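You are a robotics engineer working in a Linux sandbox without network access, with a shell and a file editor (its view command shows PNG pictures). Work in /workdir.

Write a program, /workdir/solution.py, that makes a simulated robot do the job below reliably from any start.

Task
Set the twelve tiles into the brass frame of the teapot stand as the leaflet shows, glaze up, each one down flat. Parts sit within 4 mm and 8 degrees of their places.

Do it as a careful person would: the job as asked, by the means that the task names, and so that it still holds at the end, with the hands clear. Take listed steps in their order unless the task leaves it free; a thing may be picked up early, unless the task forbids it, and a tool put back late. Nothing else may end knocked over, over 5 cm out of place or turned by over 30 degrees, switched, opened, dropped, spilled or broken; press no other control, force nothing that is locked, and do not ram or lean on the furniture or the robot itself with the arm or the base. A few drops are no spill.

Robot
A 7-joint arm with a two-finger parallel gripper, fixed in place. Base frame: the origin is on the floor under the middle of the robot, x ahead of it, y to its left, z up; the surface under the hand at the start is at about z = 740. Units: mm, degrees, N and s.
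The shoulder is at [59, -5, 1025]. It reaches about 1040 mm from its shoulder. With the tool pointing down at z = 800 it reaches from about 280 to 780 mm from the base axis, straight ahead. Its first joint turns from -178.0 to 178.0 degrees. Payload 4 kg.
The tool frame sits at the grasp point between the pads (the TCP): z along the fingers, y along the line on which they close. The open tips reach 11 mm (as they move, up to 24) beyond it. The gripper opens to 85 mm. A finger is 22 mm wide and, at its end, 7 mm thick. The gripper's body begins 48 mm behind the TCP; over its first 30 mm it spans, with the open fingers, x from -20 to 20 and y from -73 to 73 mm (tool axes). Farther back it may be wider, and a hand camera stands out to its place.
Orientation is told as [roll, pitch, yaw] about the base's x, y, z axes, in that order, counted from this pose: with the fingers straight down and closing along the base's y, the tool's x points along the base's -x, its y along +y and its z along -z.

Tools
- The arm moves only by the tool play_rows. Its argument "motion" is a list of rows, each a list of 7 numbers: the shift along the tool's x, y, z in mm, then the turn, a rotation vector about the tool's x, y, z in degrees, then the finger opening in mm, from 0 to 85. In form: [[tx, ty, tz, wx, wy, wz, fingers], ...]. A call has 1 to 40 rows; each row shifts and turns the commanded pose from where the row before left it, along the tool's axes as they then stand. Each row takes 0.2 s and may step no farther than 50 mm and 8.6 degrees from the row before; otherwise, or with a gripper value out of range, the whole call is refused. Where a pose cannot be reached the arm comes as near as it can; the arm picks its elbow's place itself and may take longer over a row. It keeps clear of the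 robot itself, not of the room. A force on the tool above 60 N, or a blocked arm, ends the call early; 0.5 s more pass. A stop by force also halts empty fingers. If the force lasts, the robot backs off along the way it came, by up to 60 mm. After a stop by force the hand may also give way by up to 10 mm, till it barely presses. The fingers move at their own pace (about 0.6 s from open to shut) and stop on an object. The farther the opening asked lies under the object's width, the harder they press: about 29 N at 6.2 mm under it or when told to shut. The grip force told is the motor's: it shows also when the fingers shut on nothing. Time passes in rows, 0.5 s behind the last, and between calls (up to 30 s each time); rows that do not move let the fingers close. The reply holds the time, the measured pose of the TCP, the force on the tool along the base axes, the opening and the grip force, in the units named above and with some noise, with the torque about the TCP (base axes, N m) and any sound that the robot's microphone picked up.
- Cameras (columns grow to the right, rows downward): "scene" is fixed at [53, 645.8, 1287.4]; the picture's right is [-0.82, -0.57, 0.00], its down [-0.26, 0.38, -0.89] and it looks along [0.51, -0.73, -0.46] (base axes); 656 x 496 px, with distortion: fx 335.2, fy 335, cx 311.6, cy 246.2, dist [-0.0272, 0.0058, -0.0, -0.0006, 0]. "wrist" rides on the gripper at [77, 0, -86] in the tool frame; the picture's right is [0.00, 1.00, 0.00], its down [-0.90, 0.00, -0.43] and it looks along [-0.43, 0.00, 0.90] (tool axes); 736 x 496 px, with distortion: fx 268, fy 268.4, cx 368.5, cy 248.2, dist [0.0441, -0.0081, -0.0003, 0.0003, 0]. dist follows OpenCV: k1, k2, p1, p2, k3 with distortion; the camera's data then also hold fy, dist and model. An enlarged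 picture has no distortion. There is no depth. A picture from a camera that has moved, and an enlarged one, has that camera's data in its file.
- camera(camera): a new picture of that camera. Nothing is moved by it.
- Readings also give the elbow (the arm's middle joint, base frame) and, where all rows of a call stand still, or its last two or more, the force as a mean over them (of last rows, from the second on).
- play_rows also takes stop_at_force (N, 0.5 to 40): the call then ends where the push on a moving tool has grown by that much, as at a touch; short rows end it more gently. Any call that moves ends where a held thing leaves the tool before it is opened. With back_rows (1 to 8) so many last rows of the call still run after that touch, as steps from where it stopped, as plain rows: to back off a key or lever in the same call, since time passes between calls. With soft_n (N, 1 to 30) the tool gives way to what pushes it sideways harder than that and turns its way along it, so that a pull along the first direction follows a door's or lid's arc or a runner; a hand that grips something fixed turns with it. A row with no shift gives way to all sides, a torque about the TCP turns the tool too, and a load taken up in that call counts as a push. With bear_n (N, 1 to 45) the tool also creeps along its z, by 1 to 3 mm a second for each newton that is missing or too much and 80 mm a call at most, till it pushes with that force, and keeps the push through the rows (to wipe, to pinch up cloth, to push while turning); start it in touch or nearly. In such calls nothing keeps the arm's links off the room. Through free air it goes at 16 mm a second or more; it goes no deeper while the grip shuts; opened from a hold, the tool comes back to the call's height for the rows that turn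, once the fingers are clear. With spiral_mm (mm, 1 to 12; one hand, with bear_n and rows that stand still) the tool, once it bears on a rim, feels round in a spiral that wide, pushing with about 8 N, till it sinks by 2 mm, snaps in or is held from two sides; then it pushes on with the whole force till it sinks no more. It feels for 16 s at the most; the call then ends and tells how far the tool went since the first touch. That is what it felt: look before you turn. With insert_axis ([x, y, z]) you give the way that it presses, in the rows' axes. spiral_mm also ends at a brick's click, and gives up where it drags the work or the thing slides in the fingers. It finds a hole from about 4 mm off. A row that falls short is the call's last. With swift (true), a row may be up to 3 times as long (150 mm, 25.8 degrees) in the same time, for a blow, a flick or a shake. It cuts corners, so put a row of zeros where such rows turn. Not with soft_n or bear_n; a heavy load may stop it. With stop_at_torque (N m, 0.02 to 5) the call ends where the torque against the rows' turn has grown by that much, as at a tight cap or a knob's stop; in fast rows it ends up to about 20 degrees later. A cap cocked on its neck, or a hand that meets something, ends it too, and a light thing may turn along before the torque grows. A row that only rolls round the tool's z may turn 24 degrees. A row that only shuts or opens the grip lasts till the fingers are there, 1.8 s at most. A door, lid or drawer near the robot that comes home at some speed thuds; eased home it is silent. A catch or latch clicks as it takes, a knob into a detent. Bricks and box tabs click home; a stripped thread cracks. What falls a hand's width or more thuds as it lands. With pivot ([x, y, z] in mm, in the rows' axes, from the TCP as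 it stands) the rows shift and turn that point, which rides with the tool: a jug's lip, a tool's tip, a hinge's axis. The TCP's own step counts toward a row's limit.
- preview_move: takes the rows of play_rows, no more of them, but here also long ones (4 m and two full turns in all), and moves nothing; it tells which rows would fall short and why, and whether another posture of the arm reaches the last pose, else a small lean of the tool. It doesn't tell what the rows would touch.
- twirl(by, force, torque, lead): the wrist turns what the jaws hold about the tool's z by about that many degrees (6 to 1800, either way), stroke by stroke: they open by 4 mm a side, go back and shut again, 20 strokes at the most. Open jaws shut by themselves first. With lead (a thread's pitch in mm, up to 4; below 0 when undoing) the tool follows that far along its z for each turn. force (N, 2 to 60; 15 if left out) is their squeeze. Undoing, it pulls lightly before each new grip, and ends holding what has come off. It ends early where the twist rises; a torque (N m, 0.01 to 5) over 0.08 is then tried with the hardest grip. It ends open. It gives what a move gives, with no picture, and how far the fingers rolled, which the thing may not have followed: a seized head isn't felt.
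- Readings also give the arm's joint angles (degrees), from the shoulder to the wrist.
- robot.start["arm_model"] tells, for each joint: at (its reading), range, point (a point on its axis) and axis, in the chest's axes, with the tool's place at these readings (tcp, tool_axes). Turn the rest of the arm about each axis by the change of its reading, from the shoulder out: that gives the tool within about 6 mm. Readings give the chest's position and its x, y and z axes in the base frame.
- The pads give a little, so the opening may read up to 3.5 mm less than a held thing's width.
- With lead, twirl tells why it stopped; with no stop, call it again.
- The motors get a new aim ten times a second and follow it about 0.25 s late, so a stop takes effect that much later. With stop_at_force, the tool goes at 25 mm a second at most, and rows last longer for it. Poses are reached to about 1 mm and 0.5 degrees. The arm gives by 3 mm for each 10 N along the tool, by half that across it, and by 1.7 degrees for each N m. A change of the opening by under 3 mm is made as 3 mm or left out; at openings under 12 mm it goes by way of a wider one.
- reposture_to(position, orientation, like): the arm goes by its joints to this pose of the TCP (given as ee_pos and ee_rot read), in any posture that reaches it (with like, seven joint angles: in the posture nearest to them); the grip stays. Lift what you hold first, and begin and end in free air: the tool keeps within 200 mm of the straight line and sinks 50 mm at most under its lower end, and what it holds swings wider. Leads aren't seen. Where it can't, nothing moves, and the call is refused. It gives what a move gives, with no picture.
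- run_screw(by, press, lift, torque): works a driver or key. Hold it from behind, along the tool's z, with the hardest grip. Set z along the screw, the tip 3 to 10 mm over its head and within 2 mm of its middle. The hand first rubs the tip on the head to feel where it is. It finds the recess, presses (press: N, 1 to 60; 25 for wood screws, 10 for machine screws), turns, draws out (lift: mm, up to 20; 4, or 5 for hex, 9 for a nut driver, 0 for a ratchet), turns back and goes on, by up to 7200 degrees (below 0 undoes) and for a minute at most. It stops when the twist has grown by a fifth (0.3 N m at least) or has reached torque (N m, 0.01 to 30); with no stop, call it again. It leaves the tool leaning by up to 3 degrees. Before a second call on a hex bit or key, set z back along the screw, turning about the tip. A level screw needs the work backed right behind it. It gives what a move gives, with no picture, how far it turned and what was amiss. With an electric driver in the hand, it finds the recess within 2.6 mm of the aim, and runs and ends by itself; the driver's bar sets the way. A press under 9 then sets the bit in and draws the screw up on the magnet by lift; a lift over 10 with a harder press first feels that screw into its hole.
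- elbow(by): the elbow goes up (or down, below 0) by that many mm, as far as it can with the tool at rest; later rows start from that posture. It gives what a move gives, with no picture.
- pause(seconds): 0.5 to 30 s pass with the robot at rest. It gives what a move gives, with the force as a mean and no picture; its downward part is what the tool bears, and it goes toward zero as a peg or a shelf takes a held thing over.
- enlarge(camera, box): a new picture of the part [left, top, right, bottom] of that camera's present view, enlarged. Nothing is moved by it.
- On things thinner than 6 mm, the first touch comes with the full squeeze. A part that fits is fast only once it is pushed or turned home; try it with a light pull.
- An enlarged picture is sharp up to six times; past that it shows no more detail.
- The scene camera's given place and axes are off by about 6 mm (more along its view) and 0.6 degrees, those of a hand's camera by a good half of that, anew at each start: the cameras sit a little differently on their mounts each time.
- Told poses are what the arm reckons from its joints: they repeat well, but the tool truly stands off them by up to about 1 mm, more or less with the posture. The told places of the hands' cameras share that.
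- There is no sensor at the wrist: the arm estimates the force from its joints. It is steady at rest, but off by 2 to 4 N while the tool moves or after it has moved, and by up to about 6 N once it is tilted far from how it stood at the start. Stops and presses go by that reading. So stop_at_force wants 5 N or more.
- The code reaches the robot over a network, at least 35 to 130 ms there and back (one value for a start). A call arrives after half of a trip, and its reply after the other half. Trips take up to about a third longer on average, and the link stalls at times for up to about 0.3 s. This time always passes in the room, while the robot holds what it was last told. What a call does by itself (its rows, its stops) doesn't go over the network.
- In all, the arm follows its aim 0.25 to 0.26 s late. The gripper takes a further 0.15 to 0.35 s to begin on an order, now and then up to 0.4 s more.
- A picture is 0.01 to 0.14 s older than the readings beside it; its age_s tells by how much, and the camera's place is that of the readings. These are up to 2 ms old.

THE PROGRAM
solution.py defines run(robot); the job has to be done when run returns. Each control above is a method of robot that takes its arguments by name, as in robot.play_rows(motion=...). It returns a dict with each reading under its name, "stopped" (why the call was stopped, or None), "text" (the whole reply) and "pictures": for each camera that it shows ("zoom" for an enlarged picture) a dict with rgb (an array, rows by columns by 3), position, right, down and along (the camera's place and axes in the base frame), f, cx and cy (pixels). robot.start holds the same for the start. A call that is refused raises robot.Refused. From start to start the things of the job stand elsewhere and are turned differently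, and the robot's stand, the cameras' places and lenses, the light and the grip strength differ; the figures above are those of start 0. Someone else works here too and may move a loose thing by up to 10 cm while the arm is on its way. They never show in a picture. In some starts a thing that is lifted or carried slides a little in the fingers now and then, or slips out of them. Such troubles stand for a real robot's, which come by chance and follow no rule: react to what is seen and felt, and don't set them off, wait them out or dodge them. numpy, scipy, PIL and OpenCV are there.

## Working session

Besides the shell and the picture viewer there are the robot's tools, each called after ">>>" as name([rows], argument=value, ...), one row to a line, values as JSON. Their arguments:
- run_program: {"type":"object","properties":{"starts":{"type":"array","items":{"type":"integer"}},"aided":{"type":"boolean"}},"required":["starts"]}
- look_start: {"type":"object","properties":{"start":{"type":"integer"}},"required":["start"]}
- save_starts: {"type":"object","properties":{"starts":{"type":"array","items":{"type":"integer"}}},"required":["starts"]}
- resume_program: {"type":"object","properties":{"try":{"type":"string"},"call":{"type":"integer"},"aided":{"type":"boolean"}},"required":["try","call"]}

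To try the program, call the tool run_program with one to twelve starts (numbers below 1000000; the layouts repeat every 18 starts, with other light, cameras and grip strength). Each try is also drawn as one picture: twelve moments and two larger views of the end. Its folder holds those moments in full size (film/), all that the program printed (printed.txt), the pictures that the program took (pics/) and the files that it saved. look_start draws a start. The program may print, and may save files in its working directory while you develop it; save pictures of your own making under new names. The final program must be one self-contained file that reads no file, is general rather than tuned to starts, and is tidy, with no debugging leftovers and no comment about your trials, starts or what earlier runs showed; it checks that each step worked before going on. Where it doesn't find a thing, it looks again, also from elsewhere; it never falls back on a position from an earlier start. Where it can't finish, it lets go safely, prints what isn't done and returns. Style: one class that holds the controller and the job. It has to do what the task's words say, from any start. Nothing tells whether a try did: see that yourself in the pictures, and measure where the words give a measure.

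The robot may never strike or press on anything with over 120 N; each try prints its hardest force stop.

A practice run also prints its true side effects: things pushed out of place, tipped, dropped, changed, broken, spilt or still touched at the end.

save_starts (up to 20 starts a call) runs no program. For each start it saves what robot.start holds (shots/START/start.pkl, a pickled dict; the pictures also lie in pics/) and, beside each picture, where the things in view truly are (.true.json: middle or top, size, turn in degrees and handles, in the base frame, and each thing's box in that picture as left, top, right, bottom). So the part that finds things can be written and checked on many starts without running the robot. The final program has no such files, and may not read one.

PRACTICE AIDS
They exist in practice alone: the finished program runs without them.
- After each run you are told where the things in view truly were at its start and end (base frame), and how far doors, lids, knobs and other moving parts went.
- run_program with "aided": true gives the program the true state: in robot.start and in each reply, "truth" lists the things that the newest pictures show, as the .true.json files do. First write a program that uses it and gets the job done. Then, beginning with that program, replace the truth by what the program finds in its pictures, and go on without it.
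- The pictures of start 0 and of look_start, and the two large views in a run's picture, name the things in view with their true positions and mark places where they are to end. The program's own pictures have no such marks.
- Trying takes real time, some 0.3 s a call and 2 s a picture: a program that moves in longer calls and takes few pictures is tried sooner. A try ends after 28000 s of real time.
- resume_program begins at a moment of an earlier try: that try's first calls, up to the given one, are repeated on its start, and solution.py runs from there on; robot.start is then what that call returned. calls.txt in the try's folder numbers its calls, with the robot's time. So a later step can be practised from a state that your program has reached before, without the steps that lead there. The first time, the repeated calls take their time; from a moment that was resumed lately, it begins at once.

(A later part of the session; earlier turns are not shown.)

```bash
cd /workdir && cat dev/build.sh && wc -l src/*.py && cat src/f_job.py
```

```text
#!/bin/sh
cd /workdir
if [ "$1" = final ]; then cat src/[a-y]_*.py > solution.py; else cat src/[a-z]_*.py > solution.py; fi
python3 -m py_compile solution.py && wc -l solution.py
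  313 src/a_geometry.py
   77 src/b_vision.py
  119 src/c_fit.py
  112 src/d_find.py
   95 src/e_arm.py
  702 src/f_job.py
   90 src/z_dev.py
 1508 total

class TileSetter:
    """The controller and the job. A step that goes wrong raises RuntimeError."""

    def __init__(self, robot):
        self.robot, self.reading = robot, robot.start
        self.shoulder = robot.start["chest position"] + SHOULDER
        self.aimed, self.opening = self.tool, OPEN          # what the arm and the fingers were last told
        self.mount_error = np.eye(4)
        self.table = 740.0
        self.frame = self.leaflet = None
        self.trays, self.tiles = [], []
        self.held = self.hold = self.taken_from = None      # a tile, its pose in the tool and before
        self.failed_grips = []
        self.handled = None                                 # the kind of tile last handled, and where
        self.calibrated = False

    # ---- the room

    def things(self, without=None):
        known = [self.frame, self.leaflet, *self.trays, *self.tiles]
        return [thing for thing in known if thing is not None and thing is not without and thing is not self.held]

    def floor_at(self, point):
        """The height of the frame's floor, a tray's or the table, whichever lies at a point."""
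        for thing, half, depth in [(self.frame, (66, 66), TILE), *((t, (112, 122), TRAY_DEPTH) for t in self.trays)]:
            if (abs((point[:2] - thing.pose[:2, 3]) @ thing.pose[:2, :2]) < half).all():
                return thing.pose[2, 3] - depth
        return self.table

    def resting_pose(self, place):
        """The pose of a tile that lies flat there."""
        return pose(*place[:2, 3], self.floor_at(place[:3, 3]) + TILE, yaw_of(place))

    def put_frame(self, place):
        """Notes where the frame stands; the tiles that are set go with it."""
        for tile in self.tiles:
            if tile.slot:
                tile.pose = place @ inv(self.frame.pose) @ tile.pose
        self.frame.pose = place

    # ---- reach and room to move

    @property
    def tool(self):
        roll, pitch, yaw = self.reading["ee_rot"]
        return pose(*self.reading["ee_pos"], yaw, pitch, roll) @ pose(pitch=180)

    def bearing(self, point):
        return np.degrees(np.arctan2(point[1] - self.shoulder[1], point[0] - self.shoulder[0]))

    def posture(self, tool):
        """A tool pose as the wrist's x and y, the TCP's z, roll, pitch and the twist off the arm."""
        wrist = tool[:3, 3] - HAND * tool[:3, 2]
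        roll, pitch, head = Rotation.from_matrix((tool @ DOWN)[:3, :3]).as_euler("xyz", degrees=True)
        return np.array([*wrist[:2], tool[2, 3], roll, pitch, wrap(head - self.bearing(wrist))])

    def tool_at(self, posture):
        x, y, z, roll, pitch, twist = posture
        tool = pose(x, y, z, twist + self.bearing((x, y)), pitch, roll) @ DOWN
        tool[:2, 3] += HAND * tool[:2, 2]
        return tool

    def reaches(self, tool, spare=0.0):
        stretch = norm(tool[:3, 3] - HAND * tool[:3, 2] - self.shoulder)
        lean = tilt_of(tool @ DOWN)
        return 260 < stretch < REACH + spare and abs(self.posture(tool)[5]) <= 190 + spare - 1.5 * lean

    def elbow_and_wrist(self, tool, swing=0.0):
        """Both as seen from the shoulder, with the elbow as low as it gets by that swing from the top."""
        wrist = tool[:3, 3] - HAND * tool[:3, 2] - self.shoulder
        ahead = (UPPER_ARM ** 2 - FOREARM ** 2 + wrist @ wrist) / (2 * norm(wrist))
        above = np.sqrt(max(UPPER_ARM ** 2 - ahead ** 2, 0)) * np.cos(np.radians(swing))
        return ahead * unit(wrist) + above * unit(np.cross(np.cross(wrist, UP), wrist)), wrist

    def wrist_is_bent(self, tool):
        """Whether the hand keeps off the line of the forearm, where the wrist would flip over."""
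        elbow, wrist = self.elbow_and_wrist(tool)
        side = unit(np.cross(wrist, UP))
        return tool[:3, 2] @ np.cross(unit(wrist - elbow), side) + 0.4 * abs(tool[:3, 2] @ side) > 0.06

    def arm_gap(self, tool, swing=15):
        """The room round the hand's body and the arm, whose elbow swings out further as the wrist twists."""
        elbow, wrist = self.elbow_and_wrist(tool, swing + 0.25 * abs(self.posture(tool)[5]))
        links = self.shoulder + np.r_[np.linspace(0.4 * elbow, elbow, 9), np.linspace(elbow, wrist, 9)]
        points = np.r_[apply(tool, HAND_SPHERES[:, :3]), links]
        radii = np.r_[HAND_SPHERES[:, 3], np.full(len(links), 58)]
        return min(gap(points, radii, [self.leaflet] if self.leaflet else []),
                   (points[:, 2] - radii).min() - self.table - FRAME)

    def finger_gap(self, tool, opening, without=None):
        points = apply(tool, finger_points(opening))
        return min(gap(points, 0, self.things(without)), points[:, 2].min() - self.table)

    def can_stand(self, tool, rise=0.0, room=0.0):
        """Whether the arm has reach and room at a pose and that far above it."""
        return (self.reaches(tool) and self.reaches(raised(tool, rise), 8)
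                and self.wrist_is_bent(tool) and self.arm_gap(tool) > room)

    # ---- moving

    def path(self, start, target, step):
        """Tool poses, a row apart, that never twist the wrist past its stop."""
        here, there = self.posture(start), self.posture(target)
        last_joint = self.reading["joint angles"][6]
        here[5] = last_joint + wrap(here[5] - last_joint)
        if abs(here[5] + wrap(there[5] - here[5])) < 190:
            there[5] = here[5] + wrap(there[5] - here[5])
        rough = [self.tool_at(posture) for posture in np.linspace(here, there, 9)]
        steps = np.array([step_of(inv(a) @ b) for a, b in zip(rough, rough[1:])])
        count = 8 * max(norm(steps[:, :3], axis=1).max() / step, norm(steps[:, 3:], axis=1).max() / 8)
        return [self.tool_at(posture) for posture in np.linspace(here, there, int(count) + 2)[1:]]

    def play(self, rows, **options):
        """Plays rows; returns whether all of them ran."""
        for first in range(0, len(rows), 40):
            motion = [[*map(float, row), float(self.opening)] for row in rows[first:first + 40]]
            self.reading = self.robot.play_rows(motion=motion, **options)
            if self.held:
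                self.held.pose = self.tool @ self.hold
                self.handled = Record(kind=self.held.kind, point=self.tool[:2, 3])
            if self.held and self.reading["grip_width"] < 3:
                self.held = None
                raise RuntimeError("the tile slipped out of the fingers")
            if self.reading["stopped"]:
                return False
        return True

    def follow(self, poses, **options):
        """Moves through poses; returns whether the tool got to the last.

        Rows count from the commanded pose, which the readings show only within the arm's play.
        """
        rows = [step_of(inv(a) @ b) for a, b in zip([self.aimed, *poses], poses)]
        try:
            return self.play(rows + [np.zeros(6)], **options)
        finally:
            drift = step_of(inv(poses[-1]) @ self.tool)
            trusted = not self.reading["stopped"] and norm(drift) < 3
            self.aimed = poses[-1] @ pose_of(0.4 * drift) if trusted else self.tool

    def move(self, target, step=20.0):
        if not self.follow(self.path(self.aimed, target, step)):
            raise RuntimeError(f"a move was stopped: {self.reading['stopped']}")

    def feel(self, target, force=7):
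        """Moves gently; returns whether the tool got there without touching anything."""
        return self.follow(self.path(self.aimed, target, 3.0), stop_at_force=force)

    def settle(self, target):
        """While the tool stands off a pose nearby, comes at it afresh from a little higher."""
        for _ in range(4):
            if apart(self.tool, target) < 0.35 and norm(step_of(inv(target) @ self.tool)[3:]) < 0.5:
                return
            self.follow([raised(self.aimed, 1), raised(target, 2), target], stop_at_force=7)

    def set_fingers(self, opening):
        self.opening = min(opening, OPEN)
        self.play(np.zeros((3, 6)))

    def travel(self, target):
        """Goes to a pose in free air; where room is short for the elbow, raises that on the way."""
        if self.arm_gap(target, 55) < 20 and self.reaches(raised(target, 50), 15):
            self.cross(raised(target, 50))
            self.reading = self.robot.elbow(by=200)
        self.cross(target)

    def cross(self, target):
        """Goes to a pose, by way of a higher one where something stands in the way."""
        start, step = self.aimed, 28.0 if self.held else 45.0
        load = apply(self.hold, self.held.shape.body) if self.held else np.zeros((0, 3))
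        points = np.r_[finger_points(self.reading["grip_width"])[::5], load]
        for rise in (0, 15, 40, 100, 200):
            stops = [start, raised(start, rise), raised(target, rise), target] if rise else [start, target]
            legs = [self.path(a, b, step) for a, b in zip(stops, stops[1:])]
            crossing = legs[len(legs) // 2][:-1]
            if all(self.reaches(tool, 15) and self.arm_gap(tool) > -8
                   and gap(apply(tool, points), 0, self.things()) > 3 for tool in crossing):
                break
        else:
            raise RuntimeError("there is no free way")
        if not self.follow(sum(legs, [])):
            raise RuntimeError(f"a move was stopped: {self.reading['stopped']}")
        if norm(self.tool[:3, 3] - target[:3, 3]) > 12:
            raise RuntimeError("the arm fell short of its aim")

    def viewpoint(self, x, y, height):
        return tool_pose(x, y, self.table + height, 0, 25.5)

    def go_to_lookout(self):
        """Rises above all that may stand on the table and takes a posture with the elbow up."""
        lookout = self.viewpoint(400, 90, 380)
        if self.leaflet:
            with suppress(RuntimeError):
                self.travel(self.tool_at([420, 70, lookout[2, 3], *self.posture(self.aimed)[3:]]))
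        self.move(raised(self.aimed, max(lookout[2, 3] - self.aimed[2, 3], 0)), 40)
        angles = Rotation.from_matrix((lookout @ pose(pitch=180))[:3, :3]).as_euler("xyz", degrees=True)
        self.reading = self.robot.reposture_to(position=lookout[:3, 3].tolist(), orientation=angles.tolist(),
                                               like=[15, -10, 0, 110, 0, 50, -15])
        self.aimed = self.tool
        self.set_fingers(OPEN)

    def go_and_face(self, point, distance, twist=0.0, lean=25.0):
        """Aims the camera at a point, with the twist and lean nearest to those asked that are free."""
        for more_twist, more_lean in itertools.product((0, -0.3 * twist, -0.6 * twist, 45, -45),
                                                       (0, 12, -12, 24, -24, 40)):
            tool = tool_pose(0, 0, 0, self.bearing(point) + twist + more_twist, lean + more_lean)
            tool[:3, 3] = point - apply(tool @ CAMERA, np.array([[0, 0, distance]]))[0]
            if self.can_stand(tool):
                return self.travel(tool)
        raise RuntimeError("there is no place to look from")

    # ---- looking

    def look(self, centre=None, half=None):
        """An enlarged picture of a level rectangle, or of all that the hand camera sees."""
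        size = np.array([736, 496])
        low, high = np.zeros(2), size
        if centre is not None:
            lens = Record(camera=self.tool @ CAMERA @ self.mount_error, f=268.0, centre=368 + 248j)
            pixels = project(lens, centre + np.array(list(itertools.product((-1, 1), repeat=3))) * [*half, 8])
            pixels = np.c_[pixels.real, pixels.imag]
            low = np.clip(pixels.min(0), 0, size - 40)
            high = np.clip(pixels.max(0), low + 40, size)
        reply = self.robot.enlarge(camera="wrist", box=[int(v) for v in (*low, *high)])
        return make_view(reply["pictures"]["zoom"], self.mount_error, self.reading["grip_width"])

    def look_at(self, thing, margin=6.0):
        half = 75 if thing is self.frame else thing.shape.radius
        return self.look(thing.pose[:3, 3], (half + margin, half + margin))

    def see_frame(self, doubt=(1.5, 1.0, 0.15, 0.7)):
        """Measures the frame anew from where the camera is; returns the view of it."""
        seen = new_thing("frame", self.frame.pose)
        view = self.look_at(self.frame)
        if fit(seen, [view], doubt, self.tiles) < 0.66:
            raise RuntimeError("the frame is not where it was")
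        self.put_frame(pose(*seen.pose[:3, 3], yaw_of(seen.pose)))
        return view

    def find_furniture(self):
        """Finds the frame, the leaflet and the trays, from one viewpoint after the other."""
        frame, leaflet, trays = None, None, []
        area = (620, 90), (380, 620)
        self.go_to_lookout()
        for viewpoint in (None, (520, 90, 320), (480, -200, 350), (480, 350, 350)):
            if viewpoint:
                self.travel(self.viewpoint(*viewpoint))
            view = self.look()
            frame = frame or find_frame(view, *area, self.table + FRAME, [])
            for _, place in candidates(view, "tray", *area, self.table + TRAY, 0.5)[:4]:
                tray = new_thing("tray", place)
                if fit(tray, [view], (3, 2, 0.3, 1.5)) > 0.8:
                    tray.pose = pose(*tray.pose[:2, 3], self.table + TRAY, yaw_of(tray.pose))
                    fit(tray, [view], (2, 0.05, 0.02, 0.5))
                    trays.append(tray)
            trays.sort(key=lambda tray: -tray.score)
            trays = trays[:1] + [tray for tray in trays if apart(tray.pose, trays[0].pose) > 200][:1]
            leaflet = leaflet or frame and find_leaflet(view, frame)
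            if leaflet and len(trays) == 2 and trays[1].score > 0.87:
                break
        if not leaflet:
            raise RuntimeError(f"the {'leaflet' if frame else 'frame'} was not found")
        place = turned_like(frame.pose, (self.frame or leaflet).pose)
        self.frame, self.leaflet, self.trays = self.frame or frame, leaflet, trays
        self.put_frame(pose(*place[:2, 3], self.table + FRAME, yaw_of(place)))

    def touch(self, point):
        """Presses the shut fingers lightly on a point; returns the height at which they met something."""
        above = tool_pose(*point + (finger_reach(SHUT) + 40) * UP, self.bearing(point))
        self.travel(above)
        self.set_fingers(SHUT)
        self.move(raised(above, -25))
        if self.feel(raised(above, -55)):
            raise RuntimeError("nothing was felt under the fingers")
        height = self.tool[2, 3] - finger_reach(SHUT)
        self.move(raised(self.aimed, 10))
        self.opening = OPEN
        self.move(above)
        return height
< truncated lines 294-407 >
...t crowds it most."""
        seat = self.frame.pose @ slot.seat
        border = [tile for tile in self.tiles if tile.slot and tile.kind != "star" and apart(tile.pose, seat) < 50]
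        steps = np.array([[x, y, 0, 0, 0, turn] for x, y, turn in
                          itertools.product(np.linspace(-1.6, 1.6, 17), np.linspace(-1.6, 1.6, 17), (-1, 0, 1))])
        widths = joints(seat @ pose_of(steps), [self.frame, *border]).min(0)
        best = np.argmax(widths - 0.1 * norm(steps, axis=1))
        crowder = border[np.argmin(joints(seat, border))] if border else None
        return Record(seat=slot.seat @ pose_of(steps[best]), joint=widths[best], crowder=crowder)

    def plan_setting(self, tile, slots):
        """The best grip and slot for setting a tile straight from where it lies; or None."""
        best = None
        for grip in sorted(self.grips(tile, (0, 5, -5, 10, -10, 15, -15, 20)), key=lambda grip: grip.cost):
            for slot in (slot for slot in slots if slot.colour == tile.colour):
                for seat in seats(slot):
                    tool = self.frame.pose @ seat @ grip.on_tile
                    cost = grip.cost + abs(self.posture(tool)[5]) / 10
                    if (best is None or cost < best.cost) and self.can_stand(tool, 45, 2):
                        drop = self.release_height(tool, grip.width, tile)
                        cost += 3 * drop
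                        if drop < 10 and (best is None or cost < best.cost):
                            best = Record(grip=grip, slot=slot, seat=seat, cost=cost)
        return best

    def free_places(self, tile):
        """Level places in the trays with room round them for the tile, the roomiest first."""
        places = []
        for tray, x, y in itertools.product(self.trays, range(-75, 76, 15), range(-90, 91, 15)):
            place = tray.pose @ pose(x, y, TILE - TRAY_DEPTH)
            room = gap(raised(place, -TILE)[None, :3, 3], 0, [t for t in self.tiles if t is not tile])
            room = min(room, 109 - abs(x), 119 - abs(y)) - tile.shape.radius
            if room > 4 and norm(place[:2, 3] - self.shoulder[:2]) < 690:
                places.append((min(room, 25) - apart(place, tile.pose) / 50, place))
        return [place for _, place in sorted(places, key=lambda entry: -entry[0])]

    def plan_parking(self, tile, grip, slots):
        """A place to put a tile down with this grip, from where it can be set; or None."""
        rest = tipped(tile.shape, upward(tile), 90 * stands(tile))
        for place, yaw in itertools.product(self.free_places(tile)[:25], range(0, 360, 20)):
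            parked = place @ pose(yaw=yaw)
            tool = parked @ rest @ grip.on_tile
            if (abs(self.posture(tool)[5]) > 100 or not self.can_stand(tool, 40, 2)
                    or self.finger_gap(tool, grip.width + RELEASE, tile) < 2):
                continue
            if stands(tile) and any(self.finger_gap(t, TIPPING, tile) < 2 for t in [tool, *tipping(tile, parked, tool)]):
                continue
            before, tile.pose = tile.pose, parked
            plan = self.plan_setting(tile, slots)
            tile.pose = before
            if plan and plan.cost < 30:
                return parked
        return None

    # ---- handling

    def take(self, tile, grip):
        """Looks closely at a tile and grips it."""
        self.opening, self.taken_from = grip.opening, tile.pose @ grip.on_tile
        self.handled = Record(kind=tile.kind, point=tile.pose[:2, 3])
        self.travel(raised(self.taken_from, 36))
        refit(tile, self.look_at(tile, 12), 2.5, self.things(tile), 0.6 if stands(tile) else 0.8)
        if tile.score < (0.6 if stands(tile) else 0.75):
            raise RuntimeError(f"the {tile.colour} {tile.kind} is not where it was")
        self.taken_from = tile.pose @ grip.on_tile
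        self.move(raised(self.taken_from, 16))
        if not self.feel(self.taken_from):
            raise RuntimeError(f"the fingers touched something at the {tile.colour} {tile.kind}")
        tile.slot = None
        self.set_fingers(SHUT)
        if not -4.5 < self.reading["grip_width"] - grip.width < 2.5:
            raise RuntimeError(f"the fingers did not close on the {tile.colour} {tile.kind}")
        self.held, self.hold = tile, inv(self.tool) @ tile.pose

    def lift(self):
        """Raises the held tile above all that lies on the table."""
        self.move(raised(self.aimed, max(self.table + FRAME + HOVER - TILE - body(self.held)[:, 2].min(), 0)), 10)

    def see_held(self, resting=False):
        """Measures how the tile sits in the fingers; a resting one lies flat on the frame's floor."""
        tile = self.held
        tile.pose = self.resting_pose(self.tool @ self.hold) if resting else self.tool @ self.hold
        refit(tile, self.look_at(tile, 10), 1.5, trust=0.85 if resting else 1)
        if tile.score < 0.75:
            raise RuntimeError("the tile is not seen in the fingers")
        self.hold = inv(self.tool) @ tile.pose

    def aim(self, seat, height):
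        """The tool pose that brings the held tile that high over its seat."""
        return raised(self.frame.pose @ seat, height) @ inv(self.hold)

    def release(self):
        """Opens the fingers a little and rises off the tile."""
        self.held.pose, self.held = self.resting_pose(self.held.pose), None
        self.set_fingers(self.reading["grip_width"] + RELEASE)
        self.move(raised(self.aimed, 12), 5)
        self.opening = OPEN
        self.move(raised(self.aimed, 28))

    def over_seat(self, seat):
        """How high the held tile is over its seat, and how far it is off it otherwise."""
        height = self.held.pose[2, 3] - self.frame.pose[2, 3]
        return height, misfit(self.held, raised(self.frame.pose @ seat, height))

    def lower(self, seat, width):
        """Lines the held tile up and lowers it as far as the fingers have room.

        Returns how far that is over the frame's floor, or None if the tile did not get there.
        """
        self.see_frame()
        self.see_held()
        drop = self.release_height(self.aim(seat, 0), width, self.held)
        if drop > 12 or not self.reaches(self.aim(seat, drop), 10) or self.arm_gap(self.aim(seat, drop)) < -4:
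            raise RuntimeError("the tile can't be set as it sits in the fingers")
        if self.over_seat(seat)[1] > 4:
            return None
        self.feel(self.aim(seat, TILE + 2))
        self.settle(self.aim(seat, TILE + 2))
        self.feel(self.aim(seat, drop if drop else -2))
        return drop if self.over_seat(seat)[0] < drop + 2 else None

    def insert(self, seat, width):
        """Brings the held tile into its seat and lets go of it."""
        for _ in range(5):
            self.lift()
            self.travel(self.aim(seat, HOVER))
            drop = self.lower(seat, width)
            if drop is not None:
                self.see_held(resting=not drop and bool(self.reading["stopped"]))
                height, off = self.over_seat(seat)
                if height < drop + 3 and off < 2.5:
                    if self.held.kind != "star":
                        self.settle(self.aim(seat, height))
                    return self.release()
        raise RuntimeError("the tile does not go into its seat")

    def put_down(self, place):
        """Lowers the held tile onto a free place."""
        self.lift()
        self.travel(raised(place, 28) @ inv(self.hold))
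        if not stands(self.held):
            self.see_held()
        self.move(raised(place, 8) @ inv(self.hold))
        self.feel(raised(place, -2.5) @ inv(self.hold))

    def park(self, place):
        """Leaves the held tile lying flat at a free place; one that stands is tipped over there."""
        tile = self.held
        if stands(tile):
            self.put_down(place @ tipped(tile.shape, upward(tile), 90))
            self.held = None
            self.set_fingers(TIPPING)
            self.follow(tipping(tile, place, self.aimed), stop_at_force=7)
            self.move(raised(self.aimed, 40))
            self.opening = OPEN
            self.find_tiles()
        else:
            self.put_down(place)
            self.release()

    def inspect(self):
        """Measures the frame and the tiles on its floor from above, and notes which of them fill a slot."""
        self.go_and_face(self.frame.pose[:3, 3], 165)
        view = self.see_frame()
        inside = [tile for tile in self.tiles if apart(tile.pose, self.frame.pose) < 75
                  and misfit(tile, self.resting_pose(tile.pose)) < 4]
        for tile in inside:
            tile.pose = self.resting_pose(tile.pose)
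        for tile in inside:
            flat = refit(tile, view, 1.5, self.things(tile), 0.75 if tile.slot else 0.92)
            tile.slot = next((slot for slot in SLOTS if flat and fills(tile, slot, self.frame)), None)
        if any(tile.score < 0.7 for tile in inside):
            self.tiles = [tile for tile in self.tiles if tile.score >= 0.7]
            raise RuntimeError("a tile is not seen in the frame")

    # ---- the job

    def is_empty(self, slot):
        return not any(tile.slot is slot for tile in self.tiles)

    def open_slots(self):
        """The empty slots of the first step that is not finished."""
        for step in STEPS:
            slots = [slot for slot in step if self.is_empty(slot)]
            if slots:
                return slots
        return []

    def loose_tiles(self, slots):
        """The tiles for these slots: those that lie on the frame first, and then the nearest."""
        loose = [tile for tile in self.tiles if not tile.slot and any(slot.colour == tile.colour for slot in slots)]
        return sorted(loose, key=lambda tile: (apart(tile.pose, self.frame.pose) > 90, norm(tile.pose[:2, 3])))

    def make_room(self, slots):
        """Shifts a border tile that crowds a star's slot onto its seat; returns whether there was one."""
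        for pocket in (self.pocket(slot) for slot in slots if slot.kind == "star"):
            tile = pocket.crowder
            if pocket.joint < (1.0 if len(slots) == 4 else 0.6) and tile.nudges < 3:
                tile.nudges += 1
                plan = self.plan_setting(tile, [tile.slot])
                if plan:
                    self.take(tile, plan.grip)
                    self.see_frame()
                    self.see_held(resting=True)
                    self.settle(self.aim(plan.seat, 0))
                    self.release()
                    self.inspect()
                    return True
        return False

    def set_tile(self, slots):
        """Sets a tile straight into one of the slots; returns whether there was one for that."""
        for tile in self.loose_tiles(slots):
            plan = self.plan_setting(tile, slots)
            if plan and plan.cost < 45:
                seat = plan.seat
                if tile.kind == "star":
                    seat = self.pocket(plan.slot).seat @ inv(plan.slot.seat) @ seat
                self.take(tile, plan.grip)
                self.insert(seat, plan.grip.width)
                self.inspect()
                return True
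        return False

    def shift_tile(self, tiles):
        """Moves one of the tiles to a better place in a tray; returns whether there was one for that."""
        for tile in tiles:
            for grip in sorted(self.grips(tile, range(-15, 56, 5)), key=lambda grip: grip.cost)[:6]:
                place = self.plan_parking(tile, grip, [slot for slot in SLOTS if self.is_empty(slot)])
                if place is not None:
                    self.take(tile, grip)
                    self.park(place)
                    return True
        return False

    def press_tile(self, slots):
        """Presses on a tile that is in its slot but not seen to be flat; returns whether there was one."""
        for tile, slot in itertools.product(self.loose_tiles(slots), slots):
            if fills(tile, slot, self.frame):
                height = self.touch(apply(tile.pose, tile.shape.middle)[0])
                tile.pose = self.resting_pose(tile.pose)
                tile.slot = slot if height < self.table + FRAME + 0.7 else None
                self.inspect()
                return True
        return False

    def work(self):
        """Does the next thing that brings the present step on."""
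        slots, self.taken_from = self.open_slots(), None
        due = self.loose_tiles(slots)
        neighbours = [tile for tile in self.tiles if not tile.slot and tile.kind != slots[0].kind
                      and any(apart(tile.pose, other.pose) < 75 for other in due)]
        if abs(self.reading["joint angles"][4]) > 90 or self.reading["joint angles"][5] < -5:
            self.go_to_lookout()
        if not (self.make_room(slots) or self.set_tile(slots) or self.shift_tile(due)
                or self.press_tile(slots) or self.shift_tile(neighbours)):
            raise RuntimeError(f"no {slots[0].kind} tile can be taken")

    def let_go(self):
        """Puts a held tile down, if it can where it lay before, and lifts the hand clear."""
        if self.held:
            with suppress(RuntimeError):
                self.lift()
                self.travel(raised(self.taken_from, 30))
        if self.held:
            self.feel(raised(self.aimed, self.table - 1 - body(self.held)[:, 2].min()))
            self.release()
        if self.opening == SHUT:
            self.set_fingers(self.reading["grip_width"] + RELEASE)
        self.move(raised(self.aimed, max(self.table + 110 - self.aimed[2, 3], 0)))
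        self.opening = OPEN

    def survey(self):
        """Finds everything afresh, with the hand empty."""
        self.let_go()
        self.find_furniture()
        if not self.calibrated:
            self.calibrate()
            self.find_furniture()
        self.find_tiles()
        if any(apart(tile.pose, self.frame.pose) < 75 for tile in self.tiles):
            self.inspect()

    def run(self):
        surveyed, troubles = False, 0
        for _ in range(50):
            try:
                if not surveyed:
                    self.survey()
                    surveyed = True
                if not self.open_slots():
                    break
                self.work()
                troubles = 0
            except (RuntimeError, self.robot.Refused) as trouble:
                print(f"Looking again: {trouble}.")
                if surveyed and self.taken_from is not None:
                    self.failed_grips.append(self.taken_from)
                surveyed, troubles = False, troubles + 1
                if troubles > 3:
                    break
        with suppress(RuntimeError, self.robot.Refused):
            self.let_go()
        empty = [f"{slot.colour} {slot.kind}" for slot in SLOTS if self.is_empty(slot)]
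        print(f"Not set: {', '.join(empty)}." if empty else "All twelve tiles are set.")


def run(robot):
    TileSetter(robot).run()
```

```bash
cd /workdir && cat src/a_geometry.py src/b_vision.py
```

```text
"""Sets the twelve tiles into the brass frame of the teapot stand.

All things are modelled as prisms and found by fitting their edges to enlarged
pictures of the hand camera. Poses are 4 x 4 matrices; units are mm and degrees.
"""
import functools
import itertools
from collections import Counter
from contextlib import suppress
from types import SimpleNamespace as Record

import cv2
import numpy as np
from numpy.linalg import inv, norm
from scipy import fft, ndimage, optimize
from scipy.spatial.transform import Rotation


# ---------------------------------------------------------------- geometry

UP = np.array([0.0, 0.0, 1.0])


def pose(x=0.0, y=0.0, z=0.0, yaw=0.0, pitch=0.0, roll=0.0):
    matrix = np.eye(4)
    matrix[:3, :3] = Rotation.from_euler("xyz", [roll, pitch, yaw], degrees=True).as_matrix()
    matrix[:3, 3] = x, y, z
    return matrix


def pose_of(step):
    """The pose of a shift and a rotation vector; also takes a stack of them."""
    step = np.array(step, float)
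    matrix = np.tile(np.eye(4), step.shape[:-1] + (1, 1))
    matrix[..., :3, :3] = Rotation.from_rotvec(step[..., 3:], degrees=True).as_matrix()
    matrix[..., :3, 3] = step[..., :3]
    return matrix


def step_of(matrix):
    return np.r_[matrix[:3, 3], Rotation.from_matrix(matrix[:3, :3]).as_rotvec(degrees=True)]


def shifted(place, steps):
    """A pose after shifts and turns about its own origin, both along the base axes."""
    origin = pose(*place[:3, 3])
    return origin @ pose_of(steps) @ inv(origin) @ place


def apply(matrix, points):
    return points @ np.swapaxes(matrix[..., :3, :3], -1, -2) + matrix[..., None, :3, 3]


def unit(vector):
    return vector / norm(vector)


def wrap(angle):
    return (angle + 180) % 360 - 180


def yaw_of(matrix):
    return np.degrees(np.arctan2(matrix[1, 0], matrix[0, 0]))


def tilt_of(matrix):
    return np.degrees(np.arccos(np.clip(matrix[2, 2], -1, 1)))


def apart(a, b):
    """The distance between two poses as seen from above."""
    return norm(a[:2, 3] - b[:2, 3])


def repeat(points, times):
    """The plane points, repeated round the origin."""
    return np.vstack([np.array(points, float) @ pose(yaw=360 * k / times)[:2, :2].T
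                      for k in range(times)])


def on_top(points):
    """Plane points as points in space, at a height of zero."""
    return np.pad(np.array(points, float), [(0, 0)] * (np.ndim(points) - 1) + [(0, 1)])


def box(left, right, near, far):
    return np.array([[left, near], [right, near], [right, far], [left, far]], float)


def shrunk(outline, by):
    side = np.roll(outline, -1, 0) - outline
    inward = side[:, ::-1] * [-1, 1] / norm(side, axis=1, keepdims=True)
    before = np.roll(inward, 1, 0)
    return outline + by * (inward + before) / (1 + (inward * before).sum(1, keepdims=True))


def prism(outline, low, high, place=np.eye(4)):
    return Record(outline=np.array(outline, float), low=low, high=high, place=place)


def outline_distance(outline, points):
    """How far points lie outside an outline, as seen from above (below 0: inside)."""
    side = np.roll(outline, -1, 0) - outline
    dx, dy = points[..., :1] - outline[:, 0], points[..., 1:2] - outline[:, 1]
    along = np.clip((dx * side[:, 0] + dy * side[:, 1]) / (side ** 2).sum(1), 0, 1)
    distance = np.hypot(dx - along * side[:, 0], dy - along * side[:, 1]).min(-1)
    crossed = ((dy < 0) != (dy < side[:, 1])) & ((dx * side[:, 1] < dy * side[:, 0]) == (side[:, 1] > 0))
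    return np.where(crossed.sum(-1) % 2 == 1, -distance, distance)


def prism_distance(solid, points):
    """How far points, given in the prism's axes, lie outside it (below 0: inside)."""
    flat = outline_distance(solid.outline, points)
    height = np.maximum(solid.low - points[..., 2], points[..., 2] - solid.high)
    return np.where(np.minimum(flat, height) > 0, np.hypot(flat, height), np.maximum(flat, height))


def hidden(points, eye, things):
    """Which of the points the things hide from the eye."""
    result = np.zeros(len(points), bool)
    points = points + 0.5 * (eye - points) / norm(eye - points, axis=1, keepdims=True)
    for thing in things:
        for solid in thing.shape.solids:
            inward = inv(thing.pose @ solid.place)
            start = apply(inward, points)
            ray = apply(inward, eye[None]) - start + 1e-9
            low, high = np.r_[solid.outline.min(0), solid.low], np.r_[solid.outline.max(0), solid.high]
            ends = np.sort([(low - start) / ray, (high - start) / ray], axis=0)
            first, last = np.maximum(ends[0].max(1), 0), np.minimum(ends[1].min(1), 1)
            test = np.flatnonzero((last > first) & ~result)
            steps = np.linspace(first[test], last[test], 12)[1:-1, :, None]
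            result[test] = (prism_distance(solid, start[test] + steps * ray[test]) < 0).any(0)
    return result


# ------------------------------------------------------------------ shapes

def lines(segments, pitch, weight=1.0, inset=0.0):
    """Samples of straight edges, in rows of point, direction, outward normal and weight."""
    rows = []
    for start, end in np.array(segments, float):
        length = norm(end - start)
        direction = (end - start) / length
        outward = np.cross(direction, [0, 0, 1]) * bool(inset)
        count = max(1, round(length / pitch))
        for share in (np.arange(count) + 1) / (count + 1):
            rows.append(np.r_[start + share * (end - start) - inset * outward, direction, outward, weight])
    return np.array(rows)


def ring(outline, z, pitch, weight=1.0, inset=0.0):
    points = np.c_[outline, np.full(len(outline), z)]
    return lines(list(zip(points, np.roll(points, -1, 0))), pitch, weight, inset)


def shape(solids, edges=(), turn=360, grain=1.0):
    """turn: the angle after which it looks the same; grain: the resolution to seek it at."""
    edges = np.vstack(edges) if len(edges) else np.zeros((0, 10))
    radius = max(norm(apply(s.place, np.c_[s.outline, np.full(len(s.outline), z)])[:, :2], axis=1).max()
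                 for s in solids for z in (s.low, s.high))
    return Record(solids=solids, edges=edges, turn=turn, grain=grain, radius=radius)


def tile_shape(outline, bevel, sides, middle, plain, turn=360, decor=()):
    """A tile, with its origin on the glazed top; middle and plain (without decor) are points of that top.

    sides: the directions that point up when it stands on a side.
    """
    base = shrunk(outline, 1.0)
    ridges = [[[*point, -1], [*point, -GLAZE + 1]] for point in outline]
    edges = [ring(outline, 0, 2, inset=bevel), ring(outline, -GLAZE, 3, 0.3), lines(ridges, 4, 0.3), *decor,
             ring(base, -TILE, 3, 0), lines(ridges, 1, 0)]
    tile = shape([prism(base, -TILE, -GLAZE), prism(outline, -GLAZE, 0)], edges, turn)
    tile.plain, tile.corners, tile.middle = map(on_top, (plain, outline, [middle]))
    tile.sides, tile.body = sides, np.r_[tile.corners, tile.corners - TILE * UP]
    return tile


def frame_shape():
    """The frame, with its origin on the cross, level with the tops of seated tiles."""
    cross = repeat([[21.62, -8.38], [30, 0], [21.62, 8.38], [8.38, 8.38]], 4)
    solids = [prism(box(-75, 63, -75, -63), -TILE, -RIM, pose(yaw=yaw)) for yaw in (0, 90, 180, 270)]
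    solids += [prism(box(-75, 75, -75, 75), -FRAME, -TILE), prism(cross, -TILE, 0)]
    edges = [ring(cross, 0, 3, inset=0.4), ring(repeat([[74.7, 74.7]], 4), -RIM, 5),
             ring(repeat([[64, 64]], 4), -RIM, 5)]
    return shape(solids, edges, turn=90, grain=2.0)


def tray_shape():
    """A tray, with its origin on a level with its rim."""
    solids = [prism(box(-115, 115, -125, 125), -TRAY, -TRAY_DEPTH)]
    for yaw in (0, 180):
        solids += [prism(side, -TRAY_DEPTH, 0, pose(yaw=yaw))
                   for side in (box(109, 115, -125, 125), box(-115, 115, 119, 125))]
    return shape(solids, [ring(box(-115, 115, -125, 125), 0, 10, inset=1.7)], turn=180, grain=3.0)


def leaflet_shape():
    """The leaflet on its easel, with its origin on the table; x is the reader's right."""
    board = pose(y=-96.5, roll=60)
    print_lines = [[[-210, 0], [210, 0]], [[-210, 305], [210, 305]], [[-210, 135], [210, 135]]]
    print_lines += [[[u, 0], [u, top]] for u, top in ((-210, 305), (210, 305), (-69, 260), (69, 260))]
    segments = apply(board, on_top(print_lines))
    easel = prism([[-96, 0], [97, 0], [60, 265]], -210, 210, pose(yaw=90, roll=90))
    return shape([easel], [lines(segments, 15)], grain=4.0)


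def hand_shape(opening):
    """What of the gripper hides things from the camera, in the tool's axes."""
    half, tip = opening / 2, finger_reach(opening)
    finger = [[half - 0.5, tip + 0.5], [half + 8, tip + 0.5], [half + 19, tip - 14],
              [half + 21, tip - 38], [half - 0.5, tip - 38]]
    link = [[half - 1, tip - 36], [half + 36, tip - 36], [80, -90], [0, -90]]
    solids = [prism(outline, -width, width, pose(yaw=yaw, roll=90))
              for outline, width in ((finger, 11.5), (link, 20)) for yaw in (90, -90)]
    return shape([*solids, prism(box(-22, 22, -45, 45), -110, -45)])


def finger_reach(opening):
    """How far the finger tips stand beyond the TCP."""
    return 24 - 57.15 + np.sqrt(57.15 ** 2 - ((opening - 12) / 2) ** 2)


TILE, GLAZE = 15.0, 10.5            # a tile's height, and how far the glaze runs down its sides
FRAME, RIM = 24.0, 6.5              # the frame's height, and how far its rim lies under the cross
TRAY, TRAY_DEPTH = 11.0, 7.0

CORNER = np.array([[0, 0], [28.6, 0], [20.92, 7.68], [7.68, 7.68], [7.68, 20.92], [0, 28.6]]) - 14.3
EDGE = np.array([[-29.3, 0], [29.3, 0], [21.62, 7.68], [8.38, 7.68], [8.38, 20.92], [0, 29.3],
                 [-8.38, 20.92], [-8.38, 7.68], [-21.62, 7.68]]) - [0, 14.65]
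STAR = repeat([[30, 0], [21.21, 8.79]], 8)
PETALS = repeat([[5.4, 0], [8.5, -2.5], [13.8, 0], [8.5, 2.5],
                 [16.4, 0], [20, -2.1], [25.1, 0], [20, 2.1]], 8).reshape(-1, 4, 2)
SHAPES = {
    "corner": tile_shape(CORNER, 0.26, (0, 90, 225), [-8, -8],
                         [[-10, -10], [-3, -10], [4, -10], [-10, -3], [-10, 4]]),
    "edge": tile_shape(EDGE, 0.17, (90, 225, 315), [0, -6],
                       [[-18, -11], [-9, -11], [9, -11], [18, -11], [0, -3], [0, 6]]),
    "star": tile_shape(STAR, -0.08, np.arange(22.5, 360, 45), [0, 0],
                       repeat([[16.6, 6.9]], 8), 45, [ring(petal, 0, 5, 0.3, -0.5) for petal in PETALS]),
    "frame": frame_shape(),
    "tray": tray_shape(),
    "leaflet": leaflet_shape(),
}

# The leaflet's steps in their order. Its reader looks along the frame's y axis. The border tiles
# go a little towards the rim, which leaves more room for the stars.
STEPS = [
    [Record(kind="corner", colour="black", seat=pose(yaw=yaw) @ pose(-47.6, -47.6)) for yaw in (0, 90, 180, 270)],
    [Record(kind="edge", colour="teal", seat=pose(yaw=yaw) @ pose(0, -47.25)) for yaw in (0, 90, 180, 270)],
    [Record(kind="star", colour=colour, seat=pose(31.3 * x, 31.3 * y))
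     for colour, x, y in (("red", -1, 1), ("yellow", 1, 1), ("white", 1, -1), ("blue", -1, -1))],
]
SLOTS = [slot for step in STEPS for slot in step]
HEIGHT_ERROR = {"corner": 3.2, "edge": 2.2, "star": 1.5}        # how well one picture tells a height
HUES = {"red": -10, "yellow": -80, "blue": 110, "teal": 187}


def new_thing(kind, place):
    return Record(kind=kind, shape=SHAPES[kind], pose=place, colour=None, slot=None, score=0.0, nudges=0)


def turned_like(place, model):
    """The frame's pose, turned by quarters to face as the model does."""
    return place @ pose(yaw=90 * round(wrap(yaw_of(model) - yaw_of(place)) / 90))


def stands(tile):
    return tilt_of(tile.pose) > 50


def upward(tile):
    """The side of a standing tile that points up."""
    return max(tile.shape.sides, key=lambda side: (tile.pose @ pose(yaw=side))[2, 0])


def body(tile):
    return apply(tile.pose, tile.shape.body)


def spacing(tile, other):
    """How far the middles of two tiles are apart as seen from above, however they lie."""
    return norm((body(tile) - body(other).mean(0)).mean(0)[:2])


def summit(outline, direction):
    """The corner of a shape that lies farthest in a direction."""
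    return outline.corners[np.argmax(outline.corners @ pose(yaw=direction)[:3, 0])]


def tipped(outline, side, angle):
    """The pose of a tile that is tipped up from where it lay flat, so that this side rises."""
    hinge = pose(*summit(outline, side + 180) - TILE * UP, side)
    return hinge @ pose(pitch=-angle) @ inv(hinge)


def seats(slot):
    """All poses in the frame in which a tile fills the slot."""
    return [slot.seat @ pose(yaw=yaw) for yaw in range(0, 360, SHAPES[slot.kind].turn)]


def fills(tile, slot, frame):
    """Whether a tile lies well within the 4 mm and 8 degrees that its slot allows."""
    off = inv(frame.pose @ slot.seat) @ tile.pose
    turn = tile.shape.turn
    return tile.colour == slot.colour and norm(off[:2, 3]) < 3.2 and abs((yaw_of(off) + turn / 2) % turn - turn / 2) < 6


def misfit(tile, target):
    """How far the worst corner of a tile lies from where it would lie at the target pose."""
    corners = tile.shape.corners
    return norm(apply(tile.pose, corners) - apply(target, corners), axis=1).max()


# ------------------------------------------------------------------ vision

def make_view(picture, mount_error, opening):
    """A picture with its camera's corrected pose and the gripper that stands in it."""
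    told = np.eye(4)
    axes = np.c_[picture["right"], picture["down"], picture["along"]]
    told[:3, :3], told[:3, 3] = Rotation.from_matrix(axes).as_matrix(), picture["position"]
    hand = Record(shape=hand_shape(opening), pose=told @ inv(CAMERA))
    return Record(image=np.sqrt(np.asarray(picture["rgb"], np.float32)), f=picture["f"],
                  centre=complex(picture["cx"], picture["cy"]), camera=told @ mount_error, hand=hand)


def project(view, points):
    """The pixels of base frame points, as complex numbers column + row * j."""
    seen = apply(inv(view.camera), points)
    return view.centre + view.f * (seen[..., 0] + 1j * seen[..., 1]) / np.maximum(seen[..., 2], 1)


def in_picture(view, pixels, margin=3):
    rows, columns = view.image.shape[:2]
    return ((pixels.real > margin) & (pixels.real < columns - 1 - margin)
            & (pixels.imag > margin) & (pixels.imag < rows - 1 - margin))


def visible(view, points, things):
    return in_picture(view, project(view, points)) & ~hidden(points, view.camera[:3, 3], [view.hand, *things])


def pixels_per_mm(view, point):
    return view.f / max(apply(inv(view.camera), point[None])[0, 2], 30)


def sample(image, pixels):
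    """The image's values at a two-dimensional array of pixels."""
    return cv2.remap(image, pixels.real.astype(np.float32), pixels.imag.astype(np.float32),
                     cv2.INTER_LINEAR, borderMode=cv2.BORDER_REPLICATE)


def edge_field(image, blur):
    """For each pixel the doubled angle of the edge there, as a vector up to 1 long."""
    image = cv2.GaussianBlur(image, (0, 0), blur)
    dx, dy = cv2.Scharr(image, -1, 1, 0, scale=1 / 32), cv2.Scharr(image, -1, 0, 1, scale=1 / 32)
    xx, yy, xy = (dx * dx).sum(2), (dy * dy).sum(2), (dx * dy).sum(2)
    floor = 12 * np.median(xx + yy) + 0.004 / blur ** 2
    return np.dstack([xx - yy, 2 * xy]) / (xx + yy + floor)[..., None].astype(np.float32)


def candidates(view, kind, centre, half, level, least):
    """Poses at which the outline of a kind matches the view, rectified on a level plane."""
    outline = SHAPES[kind]
    grain = outline.grain
    x, y = (c + np.arange(-int(h / grain), int(h / grain) + 1) * grain for c, h in zip(centre, half))
    pixels = project(view, np.dstack([*np.meshgrid(x, y), np.full((len(y), len(x)), level)]))
    blur = max(0.7, 0.3 * grain * pixels_per_mm(view, np.r_[centre, level]))
    field = sample(cv2.GaussianBlur(edge_field(view.image, blur), (0, 0), blur), pixels)
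    across, along = np.gradient(pixels)
    across, along = across / abs(across), along / abs(along)
    field = (field[..., 0] + 1j * field[..., 1]) * np.conj(along) ** 2 * in_picture(view, pixels)
    field = np.conj(field) if (across / along).imag.mean() < 0 else field
    size = [fft.next_fast_len(n + int(outline.radius / grain)) for n in field.shape]
    spectrum = fft.fft2(field.astype(np.complex64), size)
    edges = outline.edges[(outline.edges[:, 9] == 1) | (outline.edges[:, 2] == 0)]
    yaws = np.linspace(0, outline.turn, int(outline.turn * outline.radius / grain / 100) + 1, endpoint=False)
    scores = []
    for yaw in yaws:
        spin = np.exp(1j * np.radians(yaw))
        at = np.round((edges[:, 0] + 1j * edges[:, 1]) * spin / grain)
        template = np.zeros(size, np.complex64)
        np.add.at(template, (at.imag.astype(int), at.real.astype(int)),
                  -((edges[:, 3] + 1j * edges[:, 4]) * spin) ** 2 / len(edges))
        scores.append(fft.ifft2(spectrum * np.conj(fft.fft2(template))).real[:len(y), :len(x)])
    best, which = np.max(scores, 0), np.argmax(scores, 0)
    peaks = np.argwhere((best == ndimage.maximum_filter(best, 7)) & (best > least))
    peaks = sorted(map(tuple, peaks), key=lambda peak: -best[peak])
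    return [(best[i, j], pose(x[j], y[i], level, yaws[which[i, j]])) for i, j in peaks]
```

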